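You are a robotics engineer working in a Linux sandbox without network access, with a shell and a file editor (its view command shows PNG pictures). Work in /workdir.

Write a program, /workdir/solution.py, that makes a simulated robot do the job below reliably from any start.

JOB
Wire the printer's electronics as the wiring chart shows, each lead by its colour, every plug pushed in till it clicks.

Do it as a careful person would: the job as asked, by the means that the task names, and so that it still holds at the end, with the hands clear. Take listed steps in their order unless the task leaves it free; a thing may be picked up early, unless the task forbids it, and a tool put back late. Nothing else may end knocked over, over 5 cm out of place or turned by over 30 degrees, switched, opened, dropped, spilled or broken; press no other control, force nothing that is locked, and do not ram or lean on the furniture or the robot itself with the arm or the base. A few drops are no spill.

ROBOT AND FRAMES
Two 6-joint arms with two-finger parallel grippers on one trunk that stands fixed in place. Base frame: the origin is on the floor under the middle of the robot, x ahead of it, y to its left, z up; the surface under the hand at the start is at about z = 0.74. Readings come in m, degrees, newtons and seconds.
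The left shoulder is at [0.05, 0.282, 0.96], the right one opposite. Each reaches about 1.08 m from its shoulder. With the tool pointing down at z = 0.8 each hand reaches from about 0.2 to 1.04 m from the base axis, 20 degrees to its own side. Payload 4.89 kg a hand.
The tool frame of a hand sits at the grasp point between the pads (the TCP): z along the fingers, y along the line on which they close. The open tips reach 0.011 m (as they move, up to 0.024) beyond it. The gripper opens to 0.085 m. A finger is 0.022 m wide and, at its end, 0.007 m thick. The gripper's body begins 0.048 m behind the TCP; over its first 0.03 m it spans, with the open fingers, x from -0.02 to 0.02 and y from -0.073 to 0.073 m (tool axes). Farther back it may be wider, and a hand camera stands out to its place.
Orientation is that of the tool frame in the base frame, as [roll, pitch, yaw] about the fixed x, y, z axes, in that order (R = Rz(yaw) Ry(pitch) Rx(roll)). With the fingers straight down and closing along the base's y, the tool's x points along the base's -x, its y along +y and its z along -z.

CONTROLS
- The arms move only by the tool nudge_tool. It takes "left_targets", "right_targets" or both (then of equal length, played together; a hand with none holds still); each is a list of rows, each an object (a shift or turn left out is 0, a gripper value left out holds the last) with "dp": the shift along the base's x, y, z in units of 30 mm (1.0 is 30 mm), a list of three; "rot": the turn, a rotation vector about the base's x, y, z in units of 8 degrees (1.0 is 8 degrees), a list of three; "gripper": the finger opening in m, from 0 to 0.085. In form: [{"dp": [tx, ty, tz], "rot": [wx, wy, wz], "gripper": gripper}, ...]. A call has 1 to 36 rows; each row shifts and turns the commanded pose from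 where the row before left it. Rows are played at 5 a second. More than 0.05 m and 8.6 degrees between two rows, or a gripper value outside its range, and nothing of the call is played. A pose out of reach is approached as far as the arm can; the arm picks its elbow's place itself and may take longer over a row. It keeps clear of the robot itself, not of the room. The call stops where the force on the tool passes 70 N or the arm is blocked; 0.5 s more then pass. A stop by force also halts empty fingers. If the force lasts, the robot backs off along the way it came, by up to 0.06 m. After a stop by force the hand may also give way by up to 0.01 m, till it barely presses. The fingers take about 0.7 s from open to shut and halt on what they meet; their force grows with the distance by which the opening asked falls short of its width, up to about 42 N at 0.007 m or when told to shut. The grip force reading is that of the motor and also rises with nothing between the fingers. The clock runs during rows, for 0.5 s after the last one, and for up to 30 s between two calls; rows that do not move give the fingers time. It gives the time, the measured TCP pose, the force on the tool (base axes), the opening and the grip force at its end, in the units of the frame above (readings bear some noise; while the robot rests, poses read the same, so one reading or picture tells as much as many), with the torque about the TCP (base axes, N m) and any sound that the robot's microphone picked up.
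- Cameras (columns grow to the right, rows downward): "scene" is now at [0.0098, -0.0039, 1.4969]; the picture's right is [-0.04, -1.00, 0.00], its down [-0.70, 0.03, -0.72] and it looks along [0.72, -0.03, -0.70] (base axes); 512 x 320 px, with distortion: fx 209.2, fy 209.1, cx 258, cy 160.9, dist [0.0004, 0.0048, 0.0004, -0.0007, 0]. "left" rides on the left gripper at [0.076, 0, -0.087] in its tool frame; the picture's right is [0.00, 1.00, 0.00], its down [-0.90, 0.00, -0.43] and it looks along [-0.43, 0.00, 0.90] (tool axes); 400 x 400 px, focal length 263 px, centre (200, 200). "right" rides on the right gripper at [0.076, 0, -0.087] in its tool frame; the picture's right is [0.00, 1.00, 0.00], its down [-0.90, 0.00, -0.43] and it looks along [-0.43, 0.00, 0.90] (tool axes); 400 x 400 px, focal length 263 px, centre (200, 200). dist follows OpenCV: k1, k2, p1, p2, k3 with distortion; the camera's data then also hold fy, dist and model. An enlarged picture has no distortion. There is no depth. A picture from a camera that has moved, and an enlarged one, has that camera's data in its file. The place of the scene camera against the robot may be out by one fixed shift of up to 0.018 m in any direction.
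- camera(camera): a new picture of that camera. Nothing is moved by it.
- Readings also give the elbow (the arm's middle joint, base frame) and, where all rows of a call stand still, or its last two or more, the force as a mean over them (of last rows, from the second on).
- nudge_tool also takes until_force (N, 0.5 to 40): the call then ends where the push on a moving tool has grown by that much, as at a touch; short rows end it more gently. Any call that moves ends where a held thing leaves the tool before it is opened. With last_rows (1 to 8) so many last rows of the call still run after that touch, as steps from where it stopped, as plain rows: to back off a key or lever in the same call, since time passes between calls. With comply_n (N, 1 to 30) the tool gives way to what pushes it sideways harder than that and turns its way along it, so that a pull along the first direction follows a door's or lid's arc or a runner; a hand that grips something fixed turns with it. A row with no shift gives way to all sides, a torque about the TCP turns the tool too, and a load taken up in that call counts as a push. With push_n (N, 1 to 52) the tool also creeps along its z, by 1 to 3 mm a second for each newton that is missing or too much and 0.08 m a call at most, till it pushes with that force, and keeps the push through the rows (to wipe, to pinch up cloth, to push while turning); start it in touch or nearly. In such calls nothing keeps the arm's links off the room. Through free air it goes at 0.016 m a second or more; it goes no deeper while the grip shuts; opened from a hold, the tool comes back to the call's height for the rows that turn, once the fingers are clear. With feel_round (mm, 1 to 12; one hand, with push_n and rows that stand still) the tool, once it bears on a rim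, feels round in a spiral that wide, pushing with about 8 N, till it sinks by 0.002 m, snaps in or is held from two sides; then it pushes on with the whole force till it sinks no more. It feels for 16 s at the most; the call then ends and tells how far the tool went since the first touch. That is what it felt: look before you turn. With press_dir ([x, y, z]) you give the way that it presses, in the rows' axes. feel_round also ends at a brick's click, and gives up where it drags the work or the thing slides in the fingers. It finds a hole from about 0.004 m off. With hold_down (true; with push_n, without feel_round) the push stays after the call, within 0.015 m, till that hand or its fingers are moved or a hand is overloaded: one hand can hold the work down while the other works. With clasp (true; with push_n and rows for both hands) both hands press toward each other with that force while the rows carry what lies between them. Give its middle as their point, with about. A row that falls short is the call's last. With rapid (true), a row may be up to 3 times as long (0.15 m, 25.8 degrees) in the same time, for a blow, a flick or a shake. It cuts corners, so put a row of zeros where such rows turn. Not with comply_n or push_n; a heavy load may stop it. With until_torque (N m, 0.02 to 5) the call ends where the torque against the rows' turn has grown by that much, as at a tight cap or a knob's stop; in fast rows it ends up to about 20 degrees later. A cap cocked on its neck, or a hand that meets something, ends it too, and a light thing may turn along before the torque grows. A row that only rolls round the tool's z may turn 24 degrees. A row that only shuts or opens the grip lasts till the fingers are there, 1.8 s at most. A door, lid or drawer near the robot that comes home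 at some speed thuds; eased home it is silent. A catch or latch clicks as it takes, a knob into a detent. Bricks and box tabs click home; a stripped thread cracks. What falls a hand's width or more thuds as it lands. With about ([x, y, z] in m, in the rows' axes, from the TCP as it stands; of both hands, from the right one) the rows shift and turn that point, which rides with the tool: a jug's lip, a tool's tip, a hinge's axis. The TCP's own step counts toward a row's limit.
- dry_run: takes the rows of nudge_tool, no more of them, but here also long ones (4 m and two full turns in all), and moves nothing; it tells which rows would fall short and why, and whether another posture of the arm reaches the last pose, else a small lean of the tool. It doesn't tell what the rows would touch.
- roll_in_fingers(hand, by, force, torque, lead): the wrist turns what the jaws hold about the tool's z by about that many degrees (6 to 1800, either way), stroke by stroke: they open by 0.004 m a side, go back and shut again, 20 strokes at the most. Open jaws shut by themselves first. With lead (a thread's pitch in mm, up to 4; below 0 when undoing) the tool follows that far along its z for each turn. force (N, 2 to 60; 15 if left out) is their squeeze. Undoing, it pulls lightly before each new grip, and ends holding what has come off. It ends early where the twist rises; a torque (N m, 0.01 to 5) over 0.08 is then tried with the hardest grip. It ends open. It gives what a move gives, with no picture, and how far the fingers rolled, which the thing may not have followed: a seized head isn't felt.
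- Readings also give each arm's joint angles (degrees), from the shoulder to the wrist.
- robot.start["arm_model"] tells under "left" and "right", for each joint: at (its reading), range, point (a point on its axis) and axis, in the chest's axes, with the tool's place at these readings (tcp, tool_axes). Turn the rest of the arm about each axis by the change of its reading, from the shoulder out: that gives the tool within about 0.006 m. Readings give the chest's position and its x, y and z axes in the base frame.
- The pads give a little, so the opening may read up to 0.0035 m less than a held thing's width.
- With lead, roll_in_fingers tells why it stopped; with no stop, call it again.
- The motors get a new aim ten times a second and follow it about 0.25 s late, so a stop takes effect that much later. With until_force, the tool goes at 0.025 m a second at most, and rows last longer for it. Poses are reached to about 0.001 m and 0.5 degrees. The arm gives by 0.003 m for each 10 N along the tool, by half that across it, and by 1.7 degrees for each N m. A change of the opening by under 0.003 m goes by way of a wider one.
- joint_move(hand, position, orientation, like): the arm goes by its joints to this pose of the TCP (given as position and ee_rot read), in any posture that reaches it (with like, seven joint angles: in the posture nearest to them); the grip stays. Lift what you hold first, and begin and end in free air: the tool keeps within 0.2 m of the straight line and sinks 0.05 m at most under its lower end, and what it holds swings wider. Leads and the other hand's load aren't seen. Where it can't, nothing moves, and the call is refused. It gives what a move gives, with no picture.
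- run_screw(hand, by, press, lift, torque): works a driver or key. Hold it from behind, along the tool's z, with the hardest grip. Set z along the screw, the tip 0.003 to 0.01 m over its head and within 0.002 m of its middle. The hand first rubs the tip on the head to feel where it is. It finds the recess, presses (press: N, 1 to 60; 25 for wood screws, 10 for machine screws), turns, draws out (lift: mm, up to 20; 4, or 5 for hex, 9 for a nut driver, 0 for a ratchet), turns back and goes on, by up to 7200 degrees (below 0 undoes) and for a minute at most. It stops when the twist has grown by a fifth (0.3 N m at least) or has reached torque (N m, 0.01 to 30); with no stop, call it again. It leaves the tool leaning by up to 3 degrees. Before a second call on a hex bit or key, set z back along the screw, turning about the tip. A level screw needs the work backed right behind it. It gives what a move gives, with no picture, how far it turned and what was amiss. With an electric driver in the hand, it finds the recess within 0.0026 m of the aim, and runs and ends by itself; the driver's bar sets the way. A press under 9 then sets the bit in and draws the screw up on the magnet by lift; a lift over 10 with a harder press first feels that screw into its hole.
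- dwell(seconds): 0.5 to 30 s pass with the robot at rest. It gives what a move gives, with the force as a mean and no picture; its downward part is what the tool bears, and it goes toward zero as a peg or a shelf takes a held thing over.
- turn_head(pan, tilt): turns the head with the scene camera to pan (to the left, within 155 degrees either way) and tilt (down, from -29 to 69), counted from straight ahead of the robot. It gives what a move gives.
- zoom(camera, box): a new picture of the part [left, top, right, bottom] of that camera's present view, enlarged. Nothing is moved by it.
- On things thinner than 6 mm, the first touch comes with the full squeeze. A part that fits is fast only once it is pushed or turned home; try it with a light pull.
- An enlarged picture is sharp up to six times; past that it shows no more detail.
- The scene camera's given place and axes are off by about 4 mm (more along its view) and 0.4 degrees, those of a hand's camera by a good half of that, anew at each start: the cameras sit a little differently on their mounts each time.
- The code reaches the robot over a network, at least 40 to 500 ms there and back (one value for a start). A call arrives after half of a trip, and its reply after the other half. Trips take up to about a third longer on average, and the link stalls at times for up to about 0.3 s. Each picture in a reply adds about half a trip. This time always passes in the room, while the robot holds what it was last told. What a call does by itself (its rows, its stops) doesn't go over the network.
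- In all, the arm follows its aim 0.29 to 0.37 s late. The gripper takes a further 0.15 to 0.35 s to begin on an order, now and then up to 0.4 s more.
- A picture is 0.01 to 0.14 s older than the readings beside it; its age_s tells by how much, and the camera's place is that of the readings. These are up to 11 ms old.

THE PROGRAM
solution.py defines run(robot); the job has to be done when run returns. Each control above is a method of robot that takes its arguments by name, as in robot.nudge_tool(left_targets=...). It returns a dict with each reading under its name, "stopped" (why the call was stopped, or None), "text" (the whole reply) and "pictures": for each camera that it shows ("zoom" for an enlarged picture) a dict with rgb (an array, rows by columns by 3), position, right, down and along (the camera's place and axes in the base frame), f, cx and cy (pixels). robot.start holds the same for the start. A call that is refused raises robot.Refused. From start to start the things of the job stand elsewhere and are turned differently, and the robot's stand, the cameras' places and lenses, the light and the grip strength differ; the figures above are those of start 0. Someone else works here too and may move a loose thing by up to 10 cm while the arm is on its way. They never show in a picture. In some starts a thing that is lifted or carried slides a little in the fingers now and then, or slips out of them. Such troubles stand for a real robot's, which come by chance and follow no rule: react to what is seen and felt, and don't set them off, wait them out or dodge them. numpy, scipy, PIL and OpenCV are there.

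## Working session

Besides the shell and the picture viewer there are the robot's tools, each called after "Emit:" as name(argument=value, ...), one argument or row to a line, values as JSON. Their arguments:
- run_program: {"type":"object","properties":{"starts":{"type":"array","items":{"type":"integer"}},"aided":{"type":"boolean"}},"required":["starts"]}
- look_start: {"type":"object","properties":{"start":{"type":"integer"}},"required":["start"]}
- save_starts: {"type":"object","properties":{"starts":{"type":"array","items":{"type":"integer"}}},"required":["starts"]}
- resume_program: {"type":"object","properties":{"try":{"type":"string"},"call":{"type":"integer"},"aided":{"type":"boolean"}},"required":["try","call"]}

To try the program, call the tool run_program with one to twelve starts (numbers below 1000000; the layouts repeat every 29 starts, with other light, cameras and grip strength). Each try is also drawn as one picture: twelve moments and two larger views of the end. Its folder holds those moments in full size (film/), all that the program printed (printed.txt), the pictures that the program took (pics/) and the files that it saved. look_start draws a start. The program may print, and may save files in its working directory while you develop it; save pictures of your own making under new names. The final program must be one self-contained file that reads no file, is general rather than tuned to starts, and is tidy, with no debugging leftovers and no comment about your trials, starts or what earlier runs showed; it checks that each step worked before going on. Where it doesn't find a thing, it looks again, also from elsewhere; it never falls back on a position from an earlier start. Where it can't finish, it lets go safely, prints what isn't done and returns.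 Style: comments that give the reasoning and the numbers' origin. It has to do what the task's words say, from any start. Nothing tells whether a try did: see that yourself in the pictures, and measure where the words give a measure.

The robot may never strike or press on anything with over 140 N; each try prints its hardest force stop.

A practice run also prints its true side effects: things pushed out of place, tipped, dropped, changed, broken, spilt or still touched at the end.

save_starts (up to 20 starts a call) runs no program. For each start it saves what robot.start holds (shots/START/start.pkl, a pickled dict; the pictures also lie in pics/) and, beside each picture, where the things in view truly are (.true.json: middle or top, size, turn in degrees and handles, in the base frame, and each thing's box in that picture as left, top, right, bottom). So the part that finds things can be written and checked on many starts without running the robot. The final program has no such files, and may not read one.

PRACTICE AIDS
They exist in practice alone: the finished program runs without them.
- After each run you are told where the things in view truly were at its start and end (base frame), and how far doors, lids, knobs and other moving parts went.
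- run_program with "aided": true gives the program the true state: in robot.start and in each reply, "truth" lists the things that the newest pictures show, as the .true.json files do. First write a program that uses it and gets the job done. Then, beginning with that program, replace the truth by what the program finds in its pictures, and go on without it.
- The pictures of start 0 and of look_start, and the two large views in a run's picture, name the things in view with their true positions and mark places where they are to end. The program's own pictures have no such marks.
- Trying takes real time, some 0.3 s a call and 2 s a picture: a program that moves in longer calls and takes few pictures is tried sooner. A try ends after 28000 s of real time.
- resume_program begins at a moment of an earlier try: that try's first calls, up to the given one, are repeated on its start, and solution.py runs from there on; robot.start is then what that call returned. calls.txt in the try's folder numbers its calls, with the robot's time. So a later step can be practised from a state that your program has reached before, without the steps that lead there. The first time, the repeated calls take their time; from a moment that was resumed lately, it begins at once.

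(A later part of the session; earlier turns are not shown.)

```bash
cd /workdir/dev; cat p3_leads.py
```

```text
# ---------------------------------------------------------------- the leads in pictures

# Each colour's chroma (see tint) less that of the table, as measured in both kinds of camera.
CHROMA = {"red": (1.2, -0.25), "green": (-0.67, -0.73), "blue": (-0.30, 0.45), "yellow": (0.34, -1.26)}
# A plug's frame: origin in the middle of its 24 x 16 x 12 mm body, x towards the tip.  The
# black plug is round and 12 mm thick.  All were measured in enlarged pictures.
TIP_LENGTH = {"red": 0.008, "green": 0.008, "blue": 0.008, "yellow": 0.011, "black": 0.0095}
PLUG_WIDTH = {"red": 0.016, "green": 0.016, "blue": 0.016, "yellow": 0.016, "black": 0.012}
BODY_END, RELIEF_END, PLUG_RADIUS, CABLE_RADIUS = 0.012, 0.022, 0.006, 0.002


def rod(*sections):
    """Points round a body along x, given as pairs of x and radius."""
    ring = np.array([frame(0, 0, turn)[:, 1] for turn in range(0, 360, 30)])
    return np.concatenate([ring * radius + [x, 0, 0] for x, radius in sections])


@cache
def plug_tip(colour):
    """The corners of the plug's pale tip, which goes into the socket."""
    end = BODY_END + TIP_LENGTH[colour]
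    if colour == "black":
        return rod((BODY_END, 0.002), (end, 0.002))
    y, z = (0.0057, 0.0038) if colour == "yellow" else (0.0064, 0.0028)
    return box_corners([BODY_END, -y, -z], [end, y, z])


@cache
def plug_parts(colour):
    """The corners of the plug's coloured parts: body, strain relief and the cable's first 8 mm."""
    if colour == "black":
        body = rod((BODY_END, 0.0055), (0.0115, PLUG_RADIUS), (-0.0105, PLUG_RADIUS), (-0.0125, 0.004))
    else:
        body = np.concatenate([box_corners([-0.0115, -0.008, -0.005], [BODY_END, 0.008, 0.005]),
                               box_corners([-0.0105, -0.008, -PLUG_RADIUS], [0.011, 0.008, PLUG_RADIUS])])
    return [body, rod((-0.011, 0.0035), (-RELIEF_END, 0.0027)),
            rod((-RELIEF_END, CABLE_RADIUS), (-RELIEF_END - 0.008, CABLE_RADIUS))]


def levelled(plug):
    """The pose in which a plug would lie flat there."""
    return Pose([*plug.place[:2], TABLE + PLUG_RADIUS], frame(plug.yaw))


def ramp(values, low, high):
    return np.clip((values - low) / (high - low), 0, 1)


def sort_colours(tints, table, chroma, cell, close):
    """How much each cell is of each lead's colour or a tip's, from 0 to 1.  table marks cells that may be table."""
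    offset, brightness = tints[..., :2] - chroma, tints[..., 2]
    maps = {}
    for colour, (a, b) in CHROMA.items():
        along, across = (offset @ np.array(v, np.float32) / (a * a + b * b) for v in ((a, b), (b, -a)))
        # Seen from close by, a plug's top can be so glossy that only 0.4 of its colour is left.
        maps[colour] = ramp(along - abs(across), *((0.17, 0.37) if close else (0.25, 0.6)))
    # Black is darker than the table round it and about 0.2 warmer; a shadow keeps the table's hue.
    plain = table & (np.linalg.norm(offset, axis=-1) < 0.12)
    level = np.percentile(brightness[plain], 70) if plain.any() else brightness.max()
    weight = (plain & (abs(brightness - level) < 0.45)).astype(np.float32)
    window = (int(0.06 / cell),) * 2
    around = level + cv2.blur(weight * (brightness - level), window) / (cv2.blur(weight, window) + 0.01)
    darkness, warmth = around - brightness, offset @ np.array([0.8, -0.6], np.float32)
    coloured = cv2.dilate(ramp(np.linalg.norm(offset, axis=-1), 0.35, 0.45), np.ones((3, 3)))
    # From afar a thin cable's hue is blurred away, but so are the deep shadows along the leads.
    deep = ramp(darkness, 1.4, 1.8) if close else ramp(darkness, 0.5, 0.8)
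    maps["black"] = np.maximum(ramp(darkness, 0.25, 0.5) * ramp(warmth, 0.04, 0.12), deep) * (1 - coloured)
    # The tips are as warm as black, but at least as bright as the table.
    maps["pale"] = ramp(warmth, 0.06, 0.16) * ramp(-darkness, -0.3, -0.1) * (1 - coloured)
    return maps


def sits_right(view, colour, plug):
    """Whether a held plug's lower rear edge shows within 1.3 mm of its place in the hand's picture.

    A plug that tips in the fingers moves this edge by 0.2 mm a degree, and up to 7 degrees it still goes in."""
    cell, half = 0.0002, PLUG_WIDTH[colour] / 2
    edge = plug.at([-0.0113, 0, -0.0042 if colour == "black" else -0.0054])
    upward = np.cross(edge - view.pose.place, plug.axes[:, 1])
    upward /= np.linalg.norm(upward)
    # The edge shows on both sides of the strain relief; a cable behind it seldom does.
    strength = 1
    for across in (plug.axes[:, 1], -plug.axes[:, 1]):
        strip = view.flatten(edge + across * (half - 0.0022) - 25 * cell * upward, across * cell, upward * cell, (7, 51))
        strength = strength * np.linalg.norm(ndimage.gaussian_filter1d(tint(strip).mean(1), 1.2, 0, order=1), axis=1)
    log("  edge", colour, round((np.argmax(strength) - 25) * 0.2, 1), round(float(strength[20:31].max() / strength.max()), 2))  #DBG
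    return strength[20:31].max() > 0.5 * strength.max()


class Ground:
    """Views from one place, laid on the xy plane of a pose in cells and sorted by the leads' colours."""

    def __init__(self, views, plane, low, high, cell, edge=None, chroma=None):
        """edge is a pose whose x = 0 ends the table; chroma is the table's, if it is known."""
        self.plane, self.low, self.cell, self.edge = plane, np.array(low, float), cell, edge
        self.eye = plane.local(views[0].pose.place)
        shape = tuple(((high - self.low) / cell).astype(int))
        self.grid = np.moveaxis(np.indices(shape), 0, -1)
        self.seen = np.zeros(shape, bool)
        self.maps = {colour: np.zeros(shape, np.float32) for colour in (*COLOURS, "pale")}
        table = np.ones(shape, bool) if edge is None else edge.local(self.places(self.grid))[..., 0] < 0
        layout = self.places([0, 0]), plane.axes[:, 1] * cell, plane.axes[:, 0] * cell, shape[::-1]
        for view in views:
            pixels_per_cell = cell * view.f / np.linalg.norm(view.pose.place - self.places(np.array(shape) / 2))
            tints = tint(view.flatten(*layout, cv2.GaussianBlur(view.rgb, (0, 0), max(0.5, 0.4 * pixels_per_cell))))
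            free = np.zeros(view.rgb.shape[:2], np.float32)
            free[:view.free_rows] = 1
            shown = view.flatten(*layout, free) > 0.99
            if not (shown & table).any():
                continue
            self.chroma = np.median(tints[shown & table], 0)[:2] if chroma is None else chroma
            close = cell / pixels_per_cell < 0.0006
            for colour, values in sort_colours(tints, shown & table, self.chroma, cell, close).items():
                self.maps[colour][shown] = values[shown]
            self.seen |= shown
        self.table = table & self.seen
        self.pale = self.maps.pop("pale")
        self.things = np.minimum(sum(self.maps.values()), 1) * self.table
        self.leads = {colour: self.patches(values) for colour, values in self.maps.items()}

    def places(self, cells):
        flat = self.low + np.asarray(cells) * self.cell
        return self.plane.at(np.concatenate([flat, 0 * flat[..., :1]], -1))

    def cells(self, points):
        """Where points appear on the plane, as seen from the camera."""
        rays = self.plane.local(points) - self.eye
        return (self.eye[:2] - rays[..., :2] * self.eye[2] / rays[..., 2:] - self.low) / self.cell

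    def sample(self, values, cells):
        return ndimage.map_coordinates(values, np.moveaxis(cells, -1, 0), order=1)

    def outside(self, parts, pose, cells):
        """How far (m) cells lie outside the outline of convex parts at this pose; below 0 inside."""
        distances = []
        for part in parts:
            corners = self.cells(pose.at(part))
            hull = corners[cv2.convexHull(corners.astype(np.float32), returnPoints=False)[:, 0]]
            normals = (np.roll(hull, -1, 0) - hull) @ [[0, -1], [1, 0]]
            normals /= np.linalg.norm(normals, axis=1, keepdims=True) + 1e-9
            distances.append((cells @ normals.T - (hull * normals).sum(1)).max(-1))
        return np.min(distances, 0) * self.cell

    def outlines(self, colour, pose, cells):
        """The same for what shows of a plug's coloured parts and of its tip; the nearer hides the other."""
        parts, tip = self.outside(plug_parts(colour), pose, cells), self.outside([plug_tip(colour)], pose, cells)
        if pose.local(self.plane.at(self.eye))[0] > BODY_END:
            return np.maximum(parts, -tip), tip
        return parts, np.maximum(tip, -parts)

    def offsets(self, radius):
        """A square of cell offsets that reaches this far."""
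        reach = int(radius / self.cell)
        return np.moveaxis(np.indices((2 * reach + 1,) * 2), 0, -1) - reach

    def likeness(self, colour, pose, radius=0.0):
        """How well the colour fills a plug's outline and ends at it, and its tip shows; about 1 at best.

        It is given for the outline shifted by each of offsets(radius).  Other colours count half,
        as they may hide the plug."""
        middle, margin = self.cells(pose.place).astype(int), int(radius / self.cell)
        cells = middle + self.offsets(0.036 + (margin + 0.01) * self.cell)
        parts, tip = self.outlines(colour, pose, middle + self.offsets(0.036 + 0.01 * self.cell))
        own, things, pale = (self.sample(values, cells) for values in (self.maps[colour], self.things, self.pale))
        other = 0.5 * np.maximum(things - own, 0)
        inside, around = parts < -0.0007, (parts > 0.001) & (parts < 0.0035)
        return sum(cv2.matchTemplate(np.float32(values), np.float32(weights), cv2.TM_CCORR) for values, weights in (
            (own + other - pale, inside / inside.sum()), (-own, around / around.sum()),
            (pale + other - 0.5, 2 * (tip < -0.0007) / inside.sum())))

    def shows_plug(self, colour, pose):
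        """Whether the rear of a plug shows at this pose; a dark socket alone fills half of that line."""
        line = pose.at(np.linspace([-RELIEF_END, 0, 0], [-0.006, 0, 0], 10))
        return self.sample(self.maps[colour], self.cells(line)).mean() > 0.75

    def plugs(self, colour, count):
        """The poses of up to count plugs of this colour that lie on the table, the clearest first."""
        # A 10 mm square fits inside a plug's body, even in part under a cable, but inside no cable.
        filled = cv2.blur(self.maps[colour], (int(0.010 / self.cell),) * 2)
        filled *= ndimage.binary_dilation(self.table, iterations=int(0.008 / self.cell))
        solid = cv2.GaussianBlur(filled, (0, 0), 0.004 / self.cell)
        found = []
        for _ in range(count + 2):
            peak = np.array(np.unravel_index(np.argmax(solid), solid.shape))
            if solid[tuple(peak)] < 0.45:
                break
            pose = self.fit_plug(colour, self.places(peak))
            score = self.likeness(colour, pose).item()
            solid[np.linalg.norm(self.grid - peak, axis=-1) * self.cell < 0.006] = 0
            # Beyond the table's end it is a plug in its socket that shows.
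            if score > 0.55 and self.edge.local(pose.place)[0] < 0.001:
                solid[self.outside(plug_parts(colour), pose, self.grid) < 0.004] = 0
                if all(np.linalg.norm(pose.place - other.place) > 0.01 for _, other in found):
                    found.append((score, pose))
            self.scores = getattr(self, "scores", []) + [(colour, round(float(score), 2), round(float(filled[tuple(peak)]), 2), int(angles(pose.axes)[2].round()))]  #DBG
        return [levelled(pose) for _, pose in sorted(found, key=lambda item: -item[0])[:count]]

    def fit_plug(self, colour, spot):
        """The lying plug that best explains the coloured patch at this spot of the plane."""
        ray = self.plane.at(self.eye) - spot
        middle = spot + ray * (PLUG_RADIUS - CABLE_RADIUS) / ray[2]
        best = (-np.inf, None)
        # A flat plug may also stand on its narrow side, 2 mm higher; that is rare and has to fit better.
        for roll, rise, doubt in ((0, 0, 0), (90, 0.002, 0.06))[:1 if colour == "black" else 2]:
            for yaw in range(0, 360, 10):
                pose = Pose(middle + rise * UP, frame(yaw, 0, roll))
                scores = self.likeness(colour, pose, 0.011) - doubt
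                if scores.max() > best[0]:
                    shift = self.offsets(0.011)[np.unravel_index(np.argmax(scores), scores.shape)]
                    best = scores.max(), pose.shifted(self.places(shift) - self.places([0, 0]))
        misfit = self.matcher(colour, best[1], 0.004)

        def lying(v):
            return Pose(best[1].place + [v[0] / 1000, v[1] / 1000, 0], frame(v[2]) @ best[1].axes)

        return lying(least_squares(lambda v: np.concatenate([misfit(lying(v)), v * [0.1, 0.1, 0.03]]),
                                   np.zeros(3), x_scale=[1, 1, 4], ftol=1e-3, max_nfev=20).x)

    def matcher(self, colour, rough, reach):
        """A function for the misfit of a plug's outline in the cells within reach of that at a rough pose.

        It leaves out what other colours may hide, and where more of the lead adjoins."""
        cells = self.cells(rough.place).astype(int) + self.offsets(0.04)
        parts, tip = self.outlines(colour, rough, cells)
        own, things, pale, seen = (self.sample(np.float32(values), cells)
                                   for values in (self.maps[colour], self.things, self.pale, self.seen))
        adjoining = ndimage.binary_dilation((parts > reach - 0.001) & (own > 0.5), iterations=int(0.004 / self.cell))
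        used = ((abs(parts) < reach) | (tip < reach)) & ~adjoining
        shown = np.stack([own, pale])[:, used]
        # Next to any colour, paleness doesn't show.
        weights = (np.stack([np.clip(1 + own - things, 0, 1), 1 - ndimage.maximum_filter(things, 5)]) * seen)[:, used]

        def misfit(pose):
            inside = np.clip(0.5 - np.array(self.outlines(colour, pose, cells[used])) / (2 * self.cell), 0, 1)
            return (weights * (inside - shown)).ravel()

        return misfit

    def clutter(self, pose, low, high, parts):
        """The area (mm2) that other things than these parts cover in a rectangle on the table."""
        x, y = np.meshgrid(*(np.arange(a, b, 0.001) for a, b in zip(low, high)))
        points = levelled(pose).at(np.stack([x, y, 0 * x], -1).reshape(-1, 3))
        cells = (self.plane.local(points)[:, :2] - self.low) / self.cell
        return self.sample(self.things, cells)[self.outside(parts, pose, cells) > 0.002].sum()

    def covered(self, colour, pose):
        """The area (mm2) of other colours on a plug's body."""
        cells = self.cells(pose.place).astype(int) + self.offsets(0.03)
        cells = cells[self.outside(plug_parts(colour)[:1], pose, cells) < -0.001]
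        other = self.sample(self.things, cells) - self.sample(self.maps[colour], cells)
        return self.area(np.maximum(other, 0))

    def area(self, cells):
        """The area (mm2) of a mask or map."""
        return cells.sum() * (self.cell * 1000) ** 2

    def patches(self, values):
        """The cells on the table in which a colour shows, without specks."""
        labels, _ = ndimage.label((values > 0.2) & self.table)
        large = np.bincount(labels.ravel(), values.ravel()) * self.cell ** 2 > 30e-6
        return large[labels] & (labels > 0)

    def near(self, colour, reach):
        """The cells within reach of a lead."""
        return cv2.dilate(self.leads[colour].astype(np.uint8), np.ones((int(2 * reach / self.cell),) * 2)) > 0

    def crossings(self, lower, upper):
        """How often one lead is cut in two by another, which then lies on top."""
        cells = self.leads[lower]
        bridged = cells | (self.near(upper, 0.004) & self.near(lower, 0.008))
        return ndimage.label(cells)[1] - len(np.unique(ndimage.label(bridged)[0][cells]))

    def follow(self, colour, start, yaws):
        """Points 8 mm apart along 0.22 m of a cable that leaves start at one of these headings.

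        They come from a beam search, which bridges crossings."""
        stride = 0.008 / self.cell
        own = cv2.GaussianBlur(self.maps[colour], (0, 0), 0.001 / self.cell)
        worth = np.maximum(own, 0.35 * self.things) * self.table - 0.4
        turns = np.radians(np.arange(-35, 36, 5))
        headings, scores = np.radians(np.array(yaws) - self.plane.yaw), np.zeros(len(yaws))
        paths = np.tile(self.cells(start), (len(yaws), 1, 1))
        best = (0.0, paths[0])
        for _ in range(27):
            headings = (headings[:, None] + turns).ravel()
            scores = (scores[:, None] - 0.5 * turns ** 2).ravel()
            paths = np.repeat(paths, len(turns), 0)
            steps = stride * np.stack([np.cos(headings), np.sin(headings)], -1)
            scores += np.mean([self.sample(worth, paths[:, -1] + part * steps) for part in (0.33, 0.67, 1)], 0)
            paths = np.concatenate([paths, (paths[:, -1] + steps)[:, None]], 1)
            order = np.argsort(-scores)
            _, distinct = np.unique(np.round(paths[order, -1]), axis=0, return_index=True)
            kept = order[np.sort(distinct)[:60]]
            paths, headings, scores = paths[kept], headings[kept], scores[kept]
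            if scores[0] > best[0]:
                best = scores[0], paths[0]
        return self.places(best[1])

    def cable_at(self, colour, spot):
        """The pose of the cable where it passes nearest to a spot, along it as the spot is; or None."""
        cable = self.places(np.argwhere(self.leads[colour] & (self.maps[colour] > 0.5)))
        distances = np.linalg.norm(cable - spot.place, axis=1)
        if distances.min(initial=1) > 0.03:
            return None
        points = cable[np.linalg.norm(cable - cable[np.argmin(distances)], axis=1) < 0.011]
        if len(points) * self.cell ** 2 < 40e-6:
            return None
        spread, axes = np.linalg.eigh(np.cov(points[:, :2].T))
        along = axes[:, 1] * np.sign(axes[:, 1] @ spot.axes[:2, 0])
        # A strip 4 mm wide has a standard deviation of 1.2 mm across it.
        return Pose(points.mean(0), frame(heading(along))) if spread[0] < 0.002 ** 2 else None


def locate_plug(grounds, colour, roughs):
    """A plug's whole pose from two close views, each with its rough pose as if it lay flat.

    A bent or twisted cable may hold a plug tilted any way."""
    rays = [rough.place - ground.plane.at(ground.eye) for ground, rough in zip(grounds, roughs)]
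    # Each view gives a ray through the plug's middle, and a plane that holds its axis.
    along = np.linalg.lstsq(np.transpose([rays[0], -rays[1]]), roughs[1].place - roughs[0].place, rcond=None)[0]
    middle = np.mean([rough.place + part * ray for rough, part, ray in zip(roughs, along, rays)], 0)
    axis = np.cross(*(np.cross(ray, rough.axes[:, 0]) for ray, rough in zip(rays, roughs)))
    axis *= np.sign(axis @ (roughs[0].axes[:, 0] + roughs[1].axes[:, 0])) / np.linalg.norm(axis)
    pointing = frame(heading(axis), np.degrees(np.arcsin(axis[2])))
    starts = [roughs[1]] + [Pose(middle, pointing @ frame(0, 0, roll))
                            for roll in ((0,) if colour == "black" else (0, 45, 90, -45))]
    solid = np.concatenate([*plug_parts(colour)[:2], plug_tip(colour)])

    def refine(pose, reach):
        matchers = [ground.matcher(colour, pose, reach) for ground in grounds]

        def varied(v):
            return pose * Pose(v[:3] / 1000, frame(*v[3:]))

        def misfit(v):
            gap = (varied(v).at(solid)[:, 2].min() - TABLE) / 0.001
            # As a rule the plug touches the table, but it may lie on a cable or hang from its own.
            contact = 2 * (np.tanh(gap) if gap > 0 else gap)
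            return np.concatenate([*(matcher(varied(v)) for matcher in matchers), [contact], 0.02 * v])

        return varied(least_squares(misfit, np.zeros(6), x_scale=[1, 1, 1, 4, 4, 8], ftol=1e-3, max_nfev=20).x)

    fits = [refine(refine(start, 0.007), 0.004) for start in starts]
    scores = [np.mean([ground.likeness(colour, fit).item() for ground in grounds]) for fit in fits]
    log("  fits", [(f, round(float(s), 3)) for f, s in zip(fits, scores)])  #DBG
    best = fits[np.argmax(scores)]
    # A plug fits either way up, and the round one at any roll.
    yaw, pitch, roll = angles(best.axes)
    roll = 0 if colour == "black" else wrap(2 * roll) / 2
    # The fit is good to about 0.8 mm and 2 degrees; within that, the plug does lie flat.
    if abs(pitch) < 2.5 and abs(roll) < 5 and best.place[2] < TABLE + PLUG_RADIUS + 0.0008:
        return levelled(best)
    return Pose(best.place, frame(yaw, pitch, roll))
```

```bash
cd /workdir/dev; cat p4_plan.py
```

```text
# ---------------------------------------------------------------- planning

CABLE_LENGTH = 0.36     # Between the strain reliefs.
CARRY_HEIGHT = 0.064    # Of a carried plug's axis: its underside clears the sockets, 0.056 high.
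HANG_HEIGHT = 0.43      # The same for a lead to hang free, its other plug 0.035 over the table.
PLUG_PLAY, CABLE_PLAY = 0.008, 0.009    # By how much the fingers open wider than what they take.
TILTS = (20, 10, 30, 0)                 # Fingers that lean forward reach farther and see the plug better.
CABLE_PIECE = [box_corners([-0.02, -0.003, -0.002], [0.02, 0.003, 0.002])]


@cache
def hand_points(opening):
    """Points on the outside of a hand and its wrist, as measured in pictures of it."""
    half = opening / 2
    # Height above the fingertips, half the extent along x, half the extent along y.
    sections = [(0.0, 0.011, half + 0.007), (0.009, 0.011, half + 0.014), (0.022, 0.011, half + 0.014),
                (0.036, 0.013, half + 0.014), (0.041, 0.014, half + 0.024), (0.046, 0.014, half + 0.032),
                (0.054, 0.015, half + 0.037), (0.062, 0.016, half + 0.041), (0.075, 0.017, half + 0.049),
                (0.092, 0.018, half + 0.058), (0.11, 0.054, 0.045), (0.2, 0.06, 0.06), (0.32, 0.07, 0.07)]
    points = [[x * i, y * j, z] for z, x, y in sections for i in (-1, 0, 1) for j in (-1, -0.6, 0, 0.6, 1)]
    camera = box_corners([-0.1, -0.02, 0.108], [-0.062, 0.02, 0.141])
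    return np.concatenate([points, camera]) - FINGERTIP * UP


def over_table(pose, opening, gap):
    """How much higher a hand has to be to keep this gap to the table."""
    return TABLE + gap - pose.at(hand_points(opening))[:, 2].min()


def grasp_pose(thing, tilt, radius=PLUG_RADIUS):
    """The hand pose that takes a thing of this radius, the fingers' lowest corner 0.8 mm over its underside.

    The pads sit 2 mm back, so that they stay behind the front of a plug's body."""
    tips = [-0.002, 0, 0.0008 - radius + 0.011 * abs(np.sin(np.radians(tilt)))]
    return thing * Pose(tips, frame(0, tilt)) * Pose(FINGERTIP * UP)


def facing(plug):
    """A plug's pose with the roll at which the fingers meet it; the pads turn it by the rest.

    They go to the pair of sides that stands more upright, and roll by 20 degrees at most,
    as the lower finger meets the table."""
    yaw, pitch, roll = angles(plug.axes)
    slant = wrap(4 * roll) / 4 if abs(roll) > 48 else roll
    return Pose(plug.place, frame(yaw, pitch, np.clip(slant, -20, 20)))


def plug_grasp(plug, tilt, opening):
    """The hand pose that takes a plug however it lies, with the fingers off the table."""
    grasp, up = grasp_pose(facing(plug), tilt), facing(plug).axes[:, 2]
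    return grasp.shifted(up * max(0, over_table(grasp, opening, 0.0008)) / up[2])


def look_pose(thing, tilt):
    """Above the grasp, high enough for the camera to see all the plug behind the fingers."""
    return grasp_pose(levelled(thing), tilt).shifted(UP * max(0.055, 0.09 - 0.00175 * tilt))


def raised(plug, height=CARRY_HEIGHT):
    return Pose([*plug.place[:2], TABLE + height], plug.axes)


def arc(hand, plug, goal):
    """A plug's route to a goal over a hump, which lifts its cable so that it sweeps nothing along."""
    way = [raised(plug), *way_between(hand, raised(plug), raised(goal), 0.02)]
    hump = min(0.11, 0.4 * np.linalg.norm((goal.place - plug.place)[:2]))
    return [way[0], way[len(way) // 2].shifted(hump * UP), way[-1]]


def hoist(plug, spot, goal):
    """A plug's route up till its lead hangs free, and its route on to the goal.

    The other plug lands at the spot, and the cable is laid out from there.  That way the lead
    is dragged over no other.  Pointing ahead, the hand reaches farthest at that height."""
    top = raised(Pose(plug.at([-0.05, 0, 0]), frame(0, 20)), HANG_HEIGHT)
    # The cable hangs from 0.035 behind the held plug's middle.
    over = raised(Pose(spot, frame(heading(goal.place - spot))), HANG_HEIGHT) * Pose([0.035, 0, 0])
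    return [raised(plug, 0.1), top], [over, over * Pose([0, 0, -0.03]), over * Pose([0.06, 0, -0.07]), raised(goal)]


def trail(chain, goals):
    """Where a cable's far end comes to lie when its near end is led to each of the goals.

    The cable is taken as a chain of stiff links, each of which follows the one before it."""
    lengths = np.linalg.norm(np.diff(chain, axis=0), axis=1)
    points = np.repeat(chain[:, None], len(goals), 1)
    for part in np.linspace(0, 1, 25)[1:]:
        points[0] = chain[0] + part * (goals - chain[0])
        for i, length in enumerate(lengths):
            link = points[i + 1] - points[i]
            points[i + 1] = points[i] + link * length / np.linalg.norm(link, axis=1, keepdims=True)
    return points[-1]


@dataclass
class Step:
    """Something to do with a lead: a hand takes it at thing and leads that through the route.

    "insert" takes a plug to the socket, "clear" lays a whole lead out of the way, "shift" lays a
    plug down elsewhere, and "tow" pinches the cable and draws it along, so that the plug follows."""
    kind: str
    cost: float
    colour: str
    thing: Pose
    hand: str
    tilt: float
    route: list                 # On which the lead may catch on others.
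    free_route: list = ()       # After that, with the lead hanging free.
    socket: str = None


def cheapest(steps):
    return min((step for step in steps if step and np.isfinite(step.cost)), key=lambda step: step.cost, default=None)


class Planner:
    """Knows the board and what is plugged in, and chooses the next step from a view of the table."""

    def __init__(self, bot, board, chart):
        self.bot, self.board, self.chart = bot, board, chart
        self.table = board.shifted(-MOUTH_HEIGHT * UP)
        self.plugged = set()
        self.history = []       # The steps tried so far, each with what went wrong or None.
        self.inspected = {}     # By colour, a plug's pose as seen from close by, till its lead is moved.

    def open_sockets(self, colour):
        return [name for name in self.chart[colour] if name not in self.plugged]

    def failures(self, colour, place=None, hand=None, tilt=None):
        """How many steps with this lead went wrong; only those with this place, hand or tilt, if given."""
        return sum(step.colour == colour and hand in (None, step.hand) and tilt in (None, step.tilt)
                   and (place is None or np.linalg.norm(step.thing.place - place) < 0.012)
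                   for step, mishap in self.history if mishap)

    def mishaps(self, colour, kind):
        return sum(step.colour == colour and mishap == kind for step, mishap in self.history)

    # What the hands can do.

    def hits(self, pose, opening):
        """Whether a hand at this pose comes within 3 mm of the board or of what is on or behind it."""
        boxes = [([0.005, -0.35, -1], [0.12, 0.35, 0.021]),     # The plywood.
                 ([0.02, -0.35, -1], [0.12, 0.35, 0.095]),      # The motors and circuit boards.
                 ([0.10, -0.70, -1], [0.40, 0.70, 0.28])]       # The chart.
        boxes += [([0, y - 0.013, 0.02], [0.03, y + 0.013, 0.057]) for y in SOCKET_Y.values()]
        boxes += [([-0.045, SOCKET_Y[name] - 0.008, 0.036], [0, SOCKET_Y[name] + 0.008, 0.05])
                  for name in self.plugged]
        low, high = np.array(boxes).transpose(1, 0, 2)
        points = (self.table.inverse() * pose).at(hand_points(opening))[:, None]
        return np.any(np.all((points > low - 0.003) & (points < high + 0.003), -1))

    def gets_to(self, hand, opening, *poses):
        return all(self.bot.reaches(hand, pose) and not self.hits(pose, opening) for pose in poses)

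    def can_pinch(self, hand, spot, tilt, opening=2 * CABLE_RADIUS + CABLE_PLAY):
        return self.gets_to(hand, opening, grasp_pose(spot, tilt, CABLE_RADIUS), look_pose(spot, tilt))

    def grasps(self, colour, plug):
        """The hands and tilts with which a plug can be taken."""
        opening = PLUG_WIDTH[colour] + PLUG_PLAY
        poses = {tilt: (plug_grasp(plug, tilt, opening), look_pose(plug, tilt)) for tilt in TILTS}
        return [(hand, tilt) for hand in HANDS for tilt in TILTS if self.gets_to(hand, opening, *poses[tilt])]

    def effort(self, hand, tilt, route):
        """The cost of carrying a plug through these poses, roughly in metres; infinite where the arm can't."""
        stops = [grasp_pose(pose, tilt) for pose in route]
        if not all(self.bot.reaches(hand, stop) for stop in stops[::-1]):
            return np.inf
        way = [pose for a, b in zip(stops, stops[1:]) for pose in way_between(hand, a, b, 0.05)[::-4][::-1]]
        if not all(self.bot.reaches(hand, pose) for pose in way):
            return np.inf
        stretch, last_joint = np.array([arm_posture(hand, pose)[:2] for pose in way]).T
        return (0.5 * np.linalg.norm(route[-1].place - route[0].place) + abs(np.diff(last_joint)).sum() / 900
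                + 4 * max(0, stretch.max() - 0.93) + abs(tilt - TILTS[0]) / 100)

    def approach(self, colour, name):
        """A plug's poses on the way into a socket: where it is checked over the table, nearer, and home."""
        other = [SOCKET_Y[n] - SOCKET_Y[name] for n in self.chart[colour] if n != name and n in self.plugged]
        mouth, up = socket_pose(self.board, name), CARRY_HEIGHT - MOUTH_HEIGHT
        # With the other end plugged in, staying nearer to it keeps the cable slack.
        return [mouth * Pose([-0.135, 0.3 * sum(other), up]), mouth * Pose([-0.065, 0, 0.7 * up]),
                mouth * Pose([-BODY_END - TIP_LENGTH[colour] - 0.012, 0, 0]), mouth * Pose([-BODY_END, 0, 0])]

    def carry(self, kind, cost, colour, plug, grasps, goal, spot=None, socket=None):
        """The step that takes a plug to a goal with the best of these grasps, or None.

        With a spot for the other plug to land on, the whole lead is lifted."""
        steps = []
        for hand, tilt in grasps:
            routes = (arc(hand, levelled(plug), goal), []) if spot is None else hoist(levelled(plug), spot, goal)
            end = self.approach(colour, socket)[1:] if socket else [goal]
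            effort = (self.effort(hand, tilt, routes[0] + routes[1] + end)
                      + 0.3 * (self.failures(colour, plug.place, hand) + self.failures(colour, plug.place, hand, tilt)))
            steps.append(Step(kind, cost + effort, colour, plug, hand, tilt, *routes, socket))
        return cheapest(steps)

    def insertion(self, colour, plug, name):
        """The step that takes a plug to a socket and leaves the rest of the lead to follow, or None."""
        return self.carry("insert", 0, colour, plug, self.grasps(colour, plug), self.approach(colour, name)[0], socket=name)

    # Where there is room.

    def hindrance(self, ground, colour, plug):
        """The cost of other things on a plug and where the fingers come down beside it."""
        reach = (PLUG_WIDTH[colour] + PLUG_PLAY) / 2 + 0.008
        area = (ground.clutter(plug, [-0.014, -reach], [0.008, reach], plug_parts(colour))
                + ground.covered(colour, plug))
        return 2.5 * ramp(area, 8, 40) + 0.6 * self.failures(colour, plug.place)

    def slack(self, colour, points, length):
        """How much of this length of cable is to spare between its plugged end and these points."""
        for name in set(self.chart[colour]) & self.plugged:
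            anchor = socket_pose(self.board, name).at([-BODY_END - RELIEF_END - 0.03, 0, -0.02])
            return length - 0.05 - np.linalg.norm(points - anchor, axis=-1)
        return np.full(np.shape(points)[:-1], 1.0)

    def room(self, ground, colour, moved=None):
        """A function for the cost of leaving a plug at places: 0 in the open, up to 2 among other things.

        moved is the line of the lead's part that will have left its place, if not all of it."""
        gone = np.full(ground.seen.shape, moved is None, np.uint8)
        if moved is not None:
            cv2.polylines(gone, [ground.cells(moved)[:, ::-1].astype(np.int32)], False, 1, int(0.028 / ground.cell))
        taken = np.any([cells & (gone == 0) if other == colour else cells for other, cells in ground.leads.items()], 0)
        clearance = ndimage.distance_transform_edt(~taken) * ground.cell * ground.table

        def cost(places):
            x, y, _ = np.moveaxis(self.table.local(places), -1, 0)
            free = ground.sample(clearance, (ground.plane.local(places)[..., :2] - ground.low) / ground.cell)
            # Within 0.1 m of the board its plugs hinder the hand; the table ends 0.48 m before it.
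            return (2 * ramp(-free, -0.06, -0.01) + 4 * ramp(x, -0.095, -0.04)
                    + 4 * ramp(-x, 0.40, 0.45) + 4 * ramp(abs(y - 0.03), 0.42, 0.5))

        return cost

    def bay(self, ground, colour):
        """How likely each cell is to end up under this lead's loop, which hangs about 0.2 m out."""
        x, y, _ = np.moveaxis(self.table.local(ground.places(ground.grid)), -1, 0)
        low, high = sorted(SOCKET_Y[name] for name in self.chart[colour])
        return ramp(x, -0.23, -0.17) * ramp(y, low - 0.04, low) * ramp(-y, -high - 0.04, -high)

    # The kinds of step.

    def first_insertions(self, ground, colour, plugs):
        """Ways to plug in one end of a loose lead, with the other laid down ready to be taken."""
        room, options = self.room(ground, colour), []
        for name, second in (self.chart[colour], self.chart[colour][::-1]):
            for turn in range(-75, 76, 15):
                # From the socket, 0.43 m by way of the first stop lays the lead out nearly straight.
                line = Pose(self.approach(colour, name)[0].place, frame(self.board.yaw + turn))
                lying = raised(line * Pose([-0.27, 0, 0], frame(180)), PLUG_RADIUS)
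                # Laid towards its own socket, the second plug makes a plain U on its way there.
                crossed = turn * (SOCKET_Y[second] - SOCKET_Y[name]) > 0
                cost = (room(lying.at([[0.03, 0, 0], [-0.02, 0, 0]])).max() + 0.5 * crossed + abs(abs(turn) - 40) / 200
                        + 0.4 * room(lying.at([[-x, 0, 0] for x in np.arange(0.04, 0.2, 0.02)])).mean())
                options.append((cost, name, second, lying))
        steps = []
        for cost, name, second, lying in sorted(options, key=lambda option: option[0]):
            if steps and cost + 0.3 > cheapest(steps).cost:
                break
            # The plug may come to lie some way off its planned heading.
            onward = [self.insertion(colour, lying * Pose([0, 0, 0], frame(off)), second) for off in (-20, 20)]
            cost += sum(0.2 * step.cost if step else 0.5 for step in onward)
            steps += filter(None, (self.carry("insert", cost + extra, colour, plug, grasps, self.approach(colour, name)[0],
                                              lying.at([0.03, 0, 0]), name) for plug, grasps, extra in plugs))
        return steps

    def clearings(self, ground, colour, plugs):
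        """Ways to lay a loose lead out straight in the open, beyond the loops that are to come."""
        room = self.room(ground, colour)
        lines = [self.table * Pose([x, y, PLUG_RADIUS], frame(yaw)) for x in np.arange(-0.41, -0.25, 0.03)
                 for y in np.arange(-0.48, 0.5, 0.04) for yaw in (-120, -105, -90, -75, -60, 60, 75, 90, 105, 120)]
        places = np.array([line.at([[-x, 0, 0] for x in np.linspace(0, 0.4, 11)]) for line in lines])
        depth = self.table.local(places)[..., 0]
        costs = (room(places) + 2 * ramp(depth, -0.27, -0.2)).max(1) + 2 * (depth.mean(1) + 0.41)
        steps = []
        for i in np.argsort(costs)[:40]:
            if steps and costs[i] + 0.4 > cheapest(steps).cost:
                break
            if self.grasps(colour, lines[i]):
                steps += filter(None, (self.carry("clear", costs[i] + extra, colour, plug, grasps, lines[i], places[i, -1])
                                       for plug, grasps, extra in plugs))
        return steps

    def shift(self, ground, colour, plug, grasps, room):
        """The best step that lays a plug down where a hand can take it on to a socket, or None."""
        places = self.table.at([[x, y, PLUG_RADIUS] for x in np.arange(-0.35, -0.1, 0.02)
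                                for y in np.arange(-0.34, 0.39, 0.02)])
        costs = room(places) + 2 * np.linalg.norm((places - plug.place)[:, :2], axis=1)
        costs[self.slack(colour, places, CABLE_LENGTH - 0.02) < 0] = np.inf
        steps = []
        for i in np.argsort(costs)[:60:3]:
            if not np.isfinite(costs[i]) or (steps and costs[i] + 0.2 > cheapest(steps).cost):
                break
            for yaw in (0, 50, -50, 100, -100):
                goal = Pose(places[i], frame(self.board.yaw + yaw))
                step = self.carry("shift", costs[i], colour, plug, grasps, goal)
                onward = step and cheapest(self.insertion(colour, goal, name) for name in self.open_sockets(colour))
                if onward and self.slack(colour, goal.at([-RELIEF_END - 0.02, 0, 0]), CABLE_LENGTH - 0.02) > 0:
                    step.cost += onward.cost
                    steps.append(step)
        return cheapest(steps)

    def tows(self, ground, colour, plug, cable):
        """Ways to draw a plug into the open by its cable, one for each place where that can be pinched."""
        pulls = np.array([frame(yaw)[:, 0] * distance for yaw in range(0, 360, 15)
                          for distance in (0.05, 0.08, 0.11, 0.15, 0.19, 0.24)])
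        steps = []
        # The first 30 mm of cable are off the table.
        for i in range(4, len(cable) - 1):
            spots = [Pose(cable[i], frame(heading(cable[i - 1] - cable[i + 1]) + turn)) for turn in (0, 180)]
            if ground.clutter(spots[0], [-0.015, -0.015], [0.015, 0.015], CABLE_PIECE) > 12:
                continue
            pinches = [(hand, tilt, spot) for tilt in (0, 10, 20) for hand in HANDS for spot in spots
                       if self.can_pinch(hand, spot, tilt)]
            if not pinches:
                continue
            chain = np.concatenate([cable[i:2:-4], plug.at([[-RELIEF_END, 0, 0], [0, 0, 0]])])
            chain[:, 2] = cable[i, 2]
            goals = cable[i] + pulls
            ends = trail(chain, goals)
            room = self.room(ground, colour, np.concatenate([[plug.place], cable[:i + 3]]))
            costs = (room(ends) + 0.3 * room(goals) + 6 * np.linalg.norm(pulls, axis=1) + 0.02 * i
                     + 2 * ramp(-np.linalg.norm(ends - plug.place, axis=1), -0.04, -0.02)
                     + 1.5 * self.failures(colour, cable[i]))
            costs[(self.slack(colour, goals, CABLE_LENGTH - 0.008 * i) < 0)
                  | (self.table.local(goals)[:, 0] > -0.08)] = np.inf
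            for k in np.argsort(costs)[:10]:
                able = [Step("tow", costs[k] + tilt / 50 + abs(wrap(spot.yaw)) / 900
                             + 0.3 * arm_posture(hand, grasp_pose(spot, tilt))[0],
                             colour, spot, hand, tilt, [spot.shifted(pulls[k])])
                        for hand, tilt, spot in pinches if self.can_pinch(hand, spot.shifted(pulls[k]), tilt)]
                if able:
                    steps.append(cheapest(able))
                    break
        return steps

    # Choosing among them.

    def step_for(self, ground, colour, found, clear=False):
        """The best step that plugs a lead in or clears it away; if no plug lies free, a step towards that."""
        plugs = [(plug, self.grasps(colour, plug), self.hindrance(ground, colour, plug)) for plug in found]
        log("  plugs", colour, [(self.table.inverse() * p, len(g), round(float(e), 1)) for p, g, e in plugs])  #DBG
        sockets = self.open_sockets(colour)
        if len(sockets) == 2:
            steps = (self.clearings if clear else self.first_insertions)(ground, colour, plugs)
        else:
            steps = [self.carry("insert", extra, colour, plug, grasps, self.approach(colour, *sockets)[0], socket=sockets[0])
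                     for plug, grasps, extra in plugs]
        direct = cheapest(steps)
        if direct and self.hindrance(ground, colour, direct.thing) < 1:
            return direct
        for plug, grasps, extra in plugs:
            cable = ground.follow(colour, plug.at([-RELIEF_END, 0, 0]), [plug.yaw + 180])
            # A kinked cable may leave from under its plug, in any direction.
            if len(cable) < 10:
                cable = ground.follow(colour, plug.place, range(0, 360, 10))
            room = self.room(ground, colour, np.concatenate([[plug.place], cable[:12]]))
            for step in filter(None, [self.shift(ground, colour, plug, grasps, room), *self.tows(ground, colour, plug, cable)]):
                step.cost = 1.4 + 0.4 * step.cost + (extra if step.kind == "shift" else 0)
                steps.append(step)
        return cheapest(steps)

    def lies_on(self, ground, upper, lower):
        """Whether one lead lies on another.  Where they meet, the one laid down last is on top."""
        laid = {step.colour: i for i, (step, mishap) in enumerate(self.history)
                if step.kind != "tow" and mishap not in ("out of reach", "moved", "blocked")}
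        return (ground.near(upper, 0.004) & ground.leads[lower]).any() and (
            (laid.get(upper, -1), ground.crossings(lower, upper)) > (laid.get(lower, -1), ground.crossings(upper, lower)))

    def agenda(self, ground):
        """What to do with the leads, best first, as pairs of a colour and whether to clear it away.

        A plugged lead's loop would bury loose leads in its bay, so those go in or away before it.
        A lead that lies under another loose one waits."""
        loose = [colour for colour in COLOURS if len(self.open_sockets(colour)) == 2]
        bays = {colour: self.bay(ground, colour) for colour in loose}
        # 250 mm2 are 6 cm of cable or most of a plug.
        blocks = {(a, b): ramp(ground.area(bays[b] * ground.leads[a]), 40, 250) for a in loose for b in loose if a != b}
        on_top = {(a, b): self.lies_on(ground, a, b) for a, b in blocks}

        def trouble(colour, without=None):
            return sum(blocks[a, b] + 1.5 * on_top[a, b] for a, b in blocks if b == colour and a != without)

        costs = {(colour, False): -3 for colour in COLOURS if len(self.open_sockets(colour)) == 1}
        for colour in loose:
            in_the_way = sum(blocks[a, b] for a, b in blocks if a == colour)
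            costs[colour, False] = trouble(colour) - 0.01 * in_the_way
            if len(loose) > 1:
                repeats = sum(step.kind == "clear" and step.colour == colour for step, mishap in self.history if not mishap)
                costs[colour, True] = (0.3 + 0.5 * min(trouble(other, colour) for other in loose if other != colour)
                                       + 1.5 * sum(on_top[a, b] for a, b in blocks if b == colour)
                                       + 2 * repeats - 0.05 * in_the_way + 2 * (in_the_way < 0.3))
        log("  agenda", sorted((round(float(v), 2), c, "clear" if k else "in") for (c, k), v in costs.items())[:4], [k for k, v in on_top.items() if v])  #DBG
        # After every fourth mishap with a lead, the others have their turn.
        return sorted(costs, key=lambda item: costs[item] + 5 * (self.failures(item[0]) // 4))

    def next_step(self, ground):
        for colour, clear in self.agenda(ground):
            # From afar, a plug that doesn't lie flat is seen up to 0.01 m off and at times reversed.
            known = self.inspected.get(colour)
            found = [known if known and np.linalg.norm((known.place - plug.place)[:2]) < 0.015 else plug
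                     for plug in ground.plugs(colour, len(self.open_sockets(colour)))]
            step = self.step_for(ground, colour, found, clear)
            if step:
                return step
        return None
```

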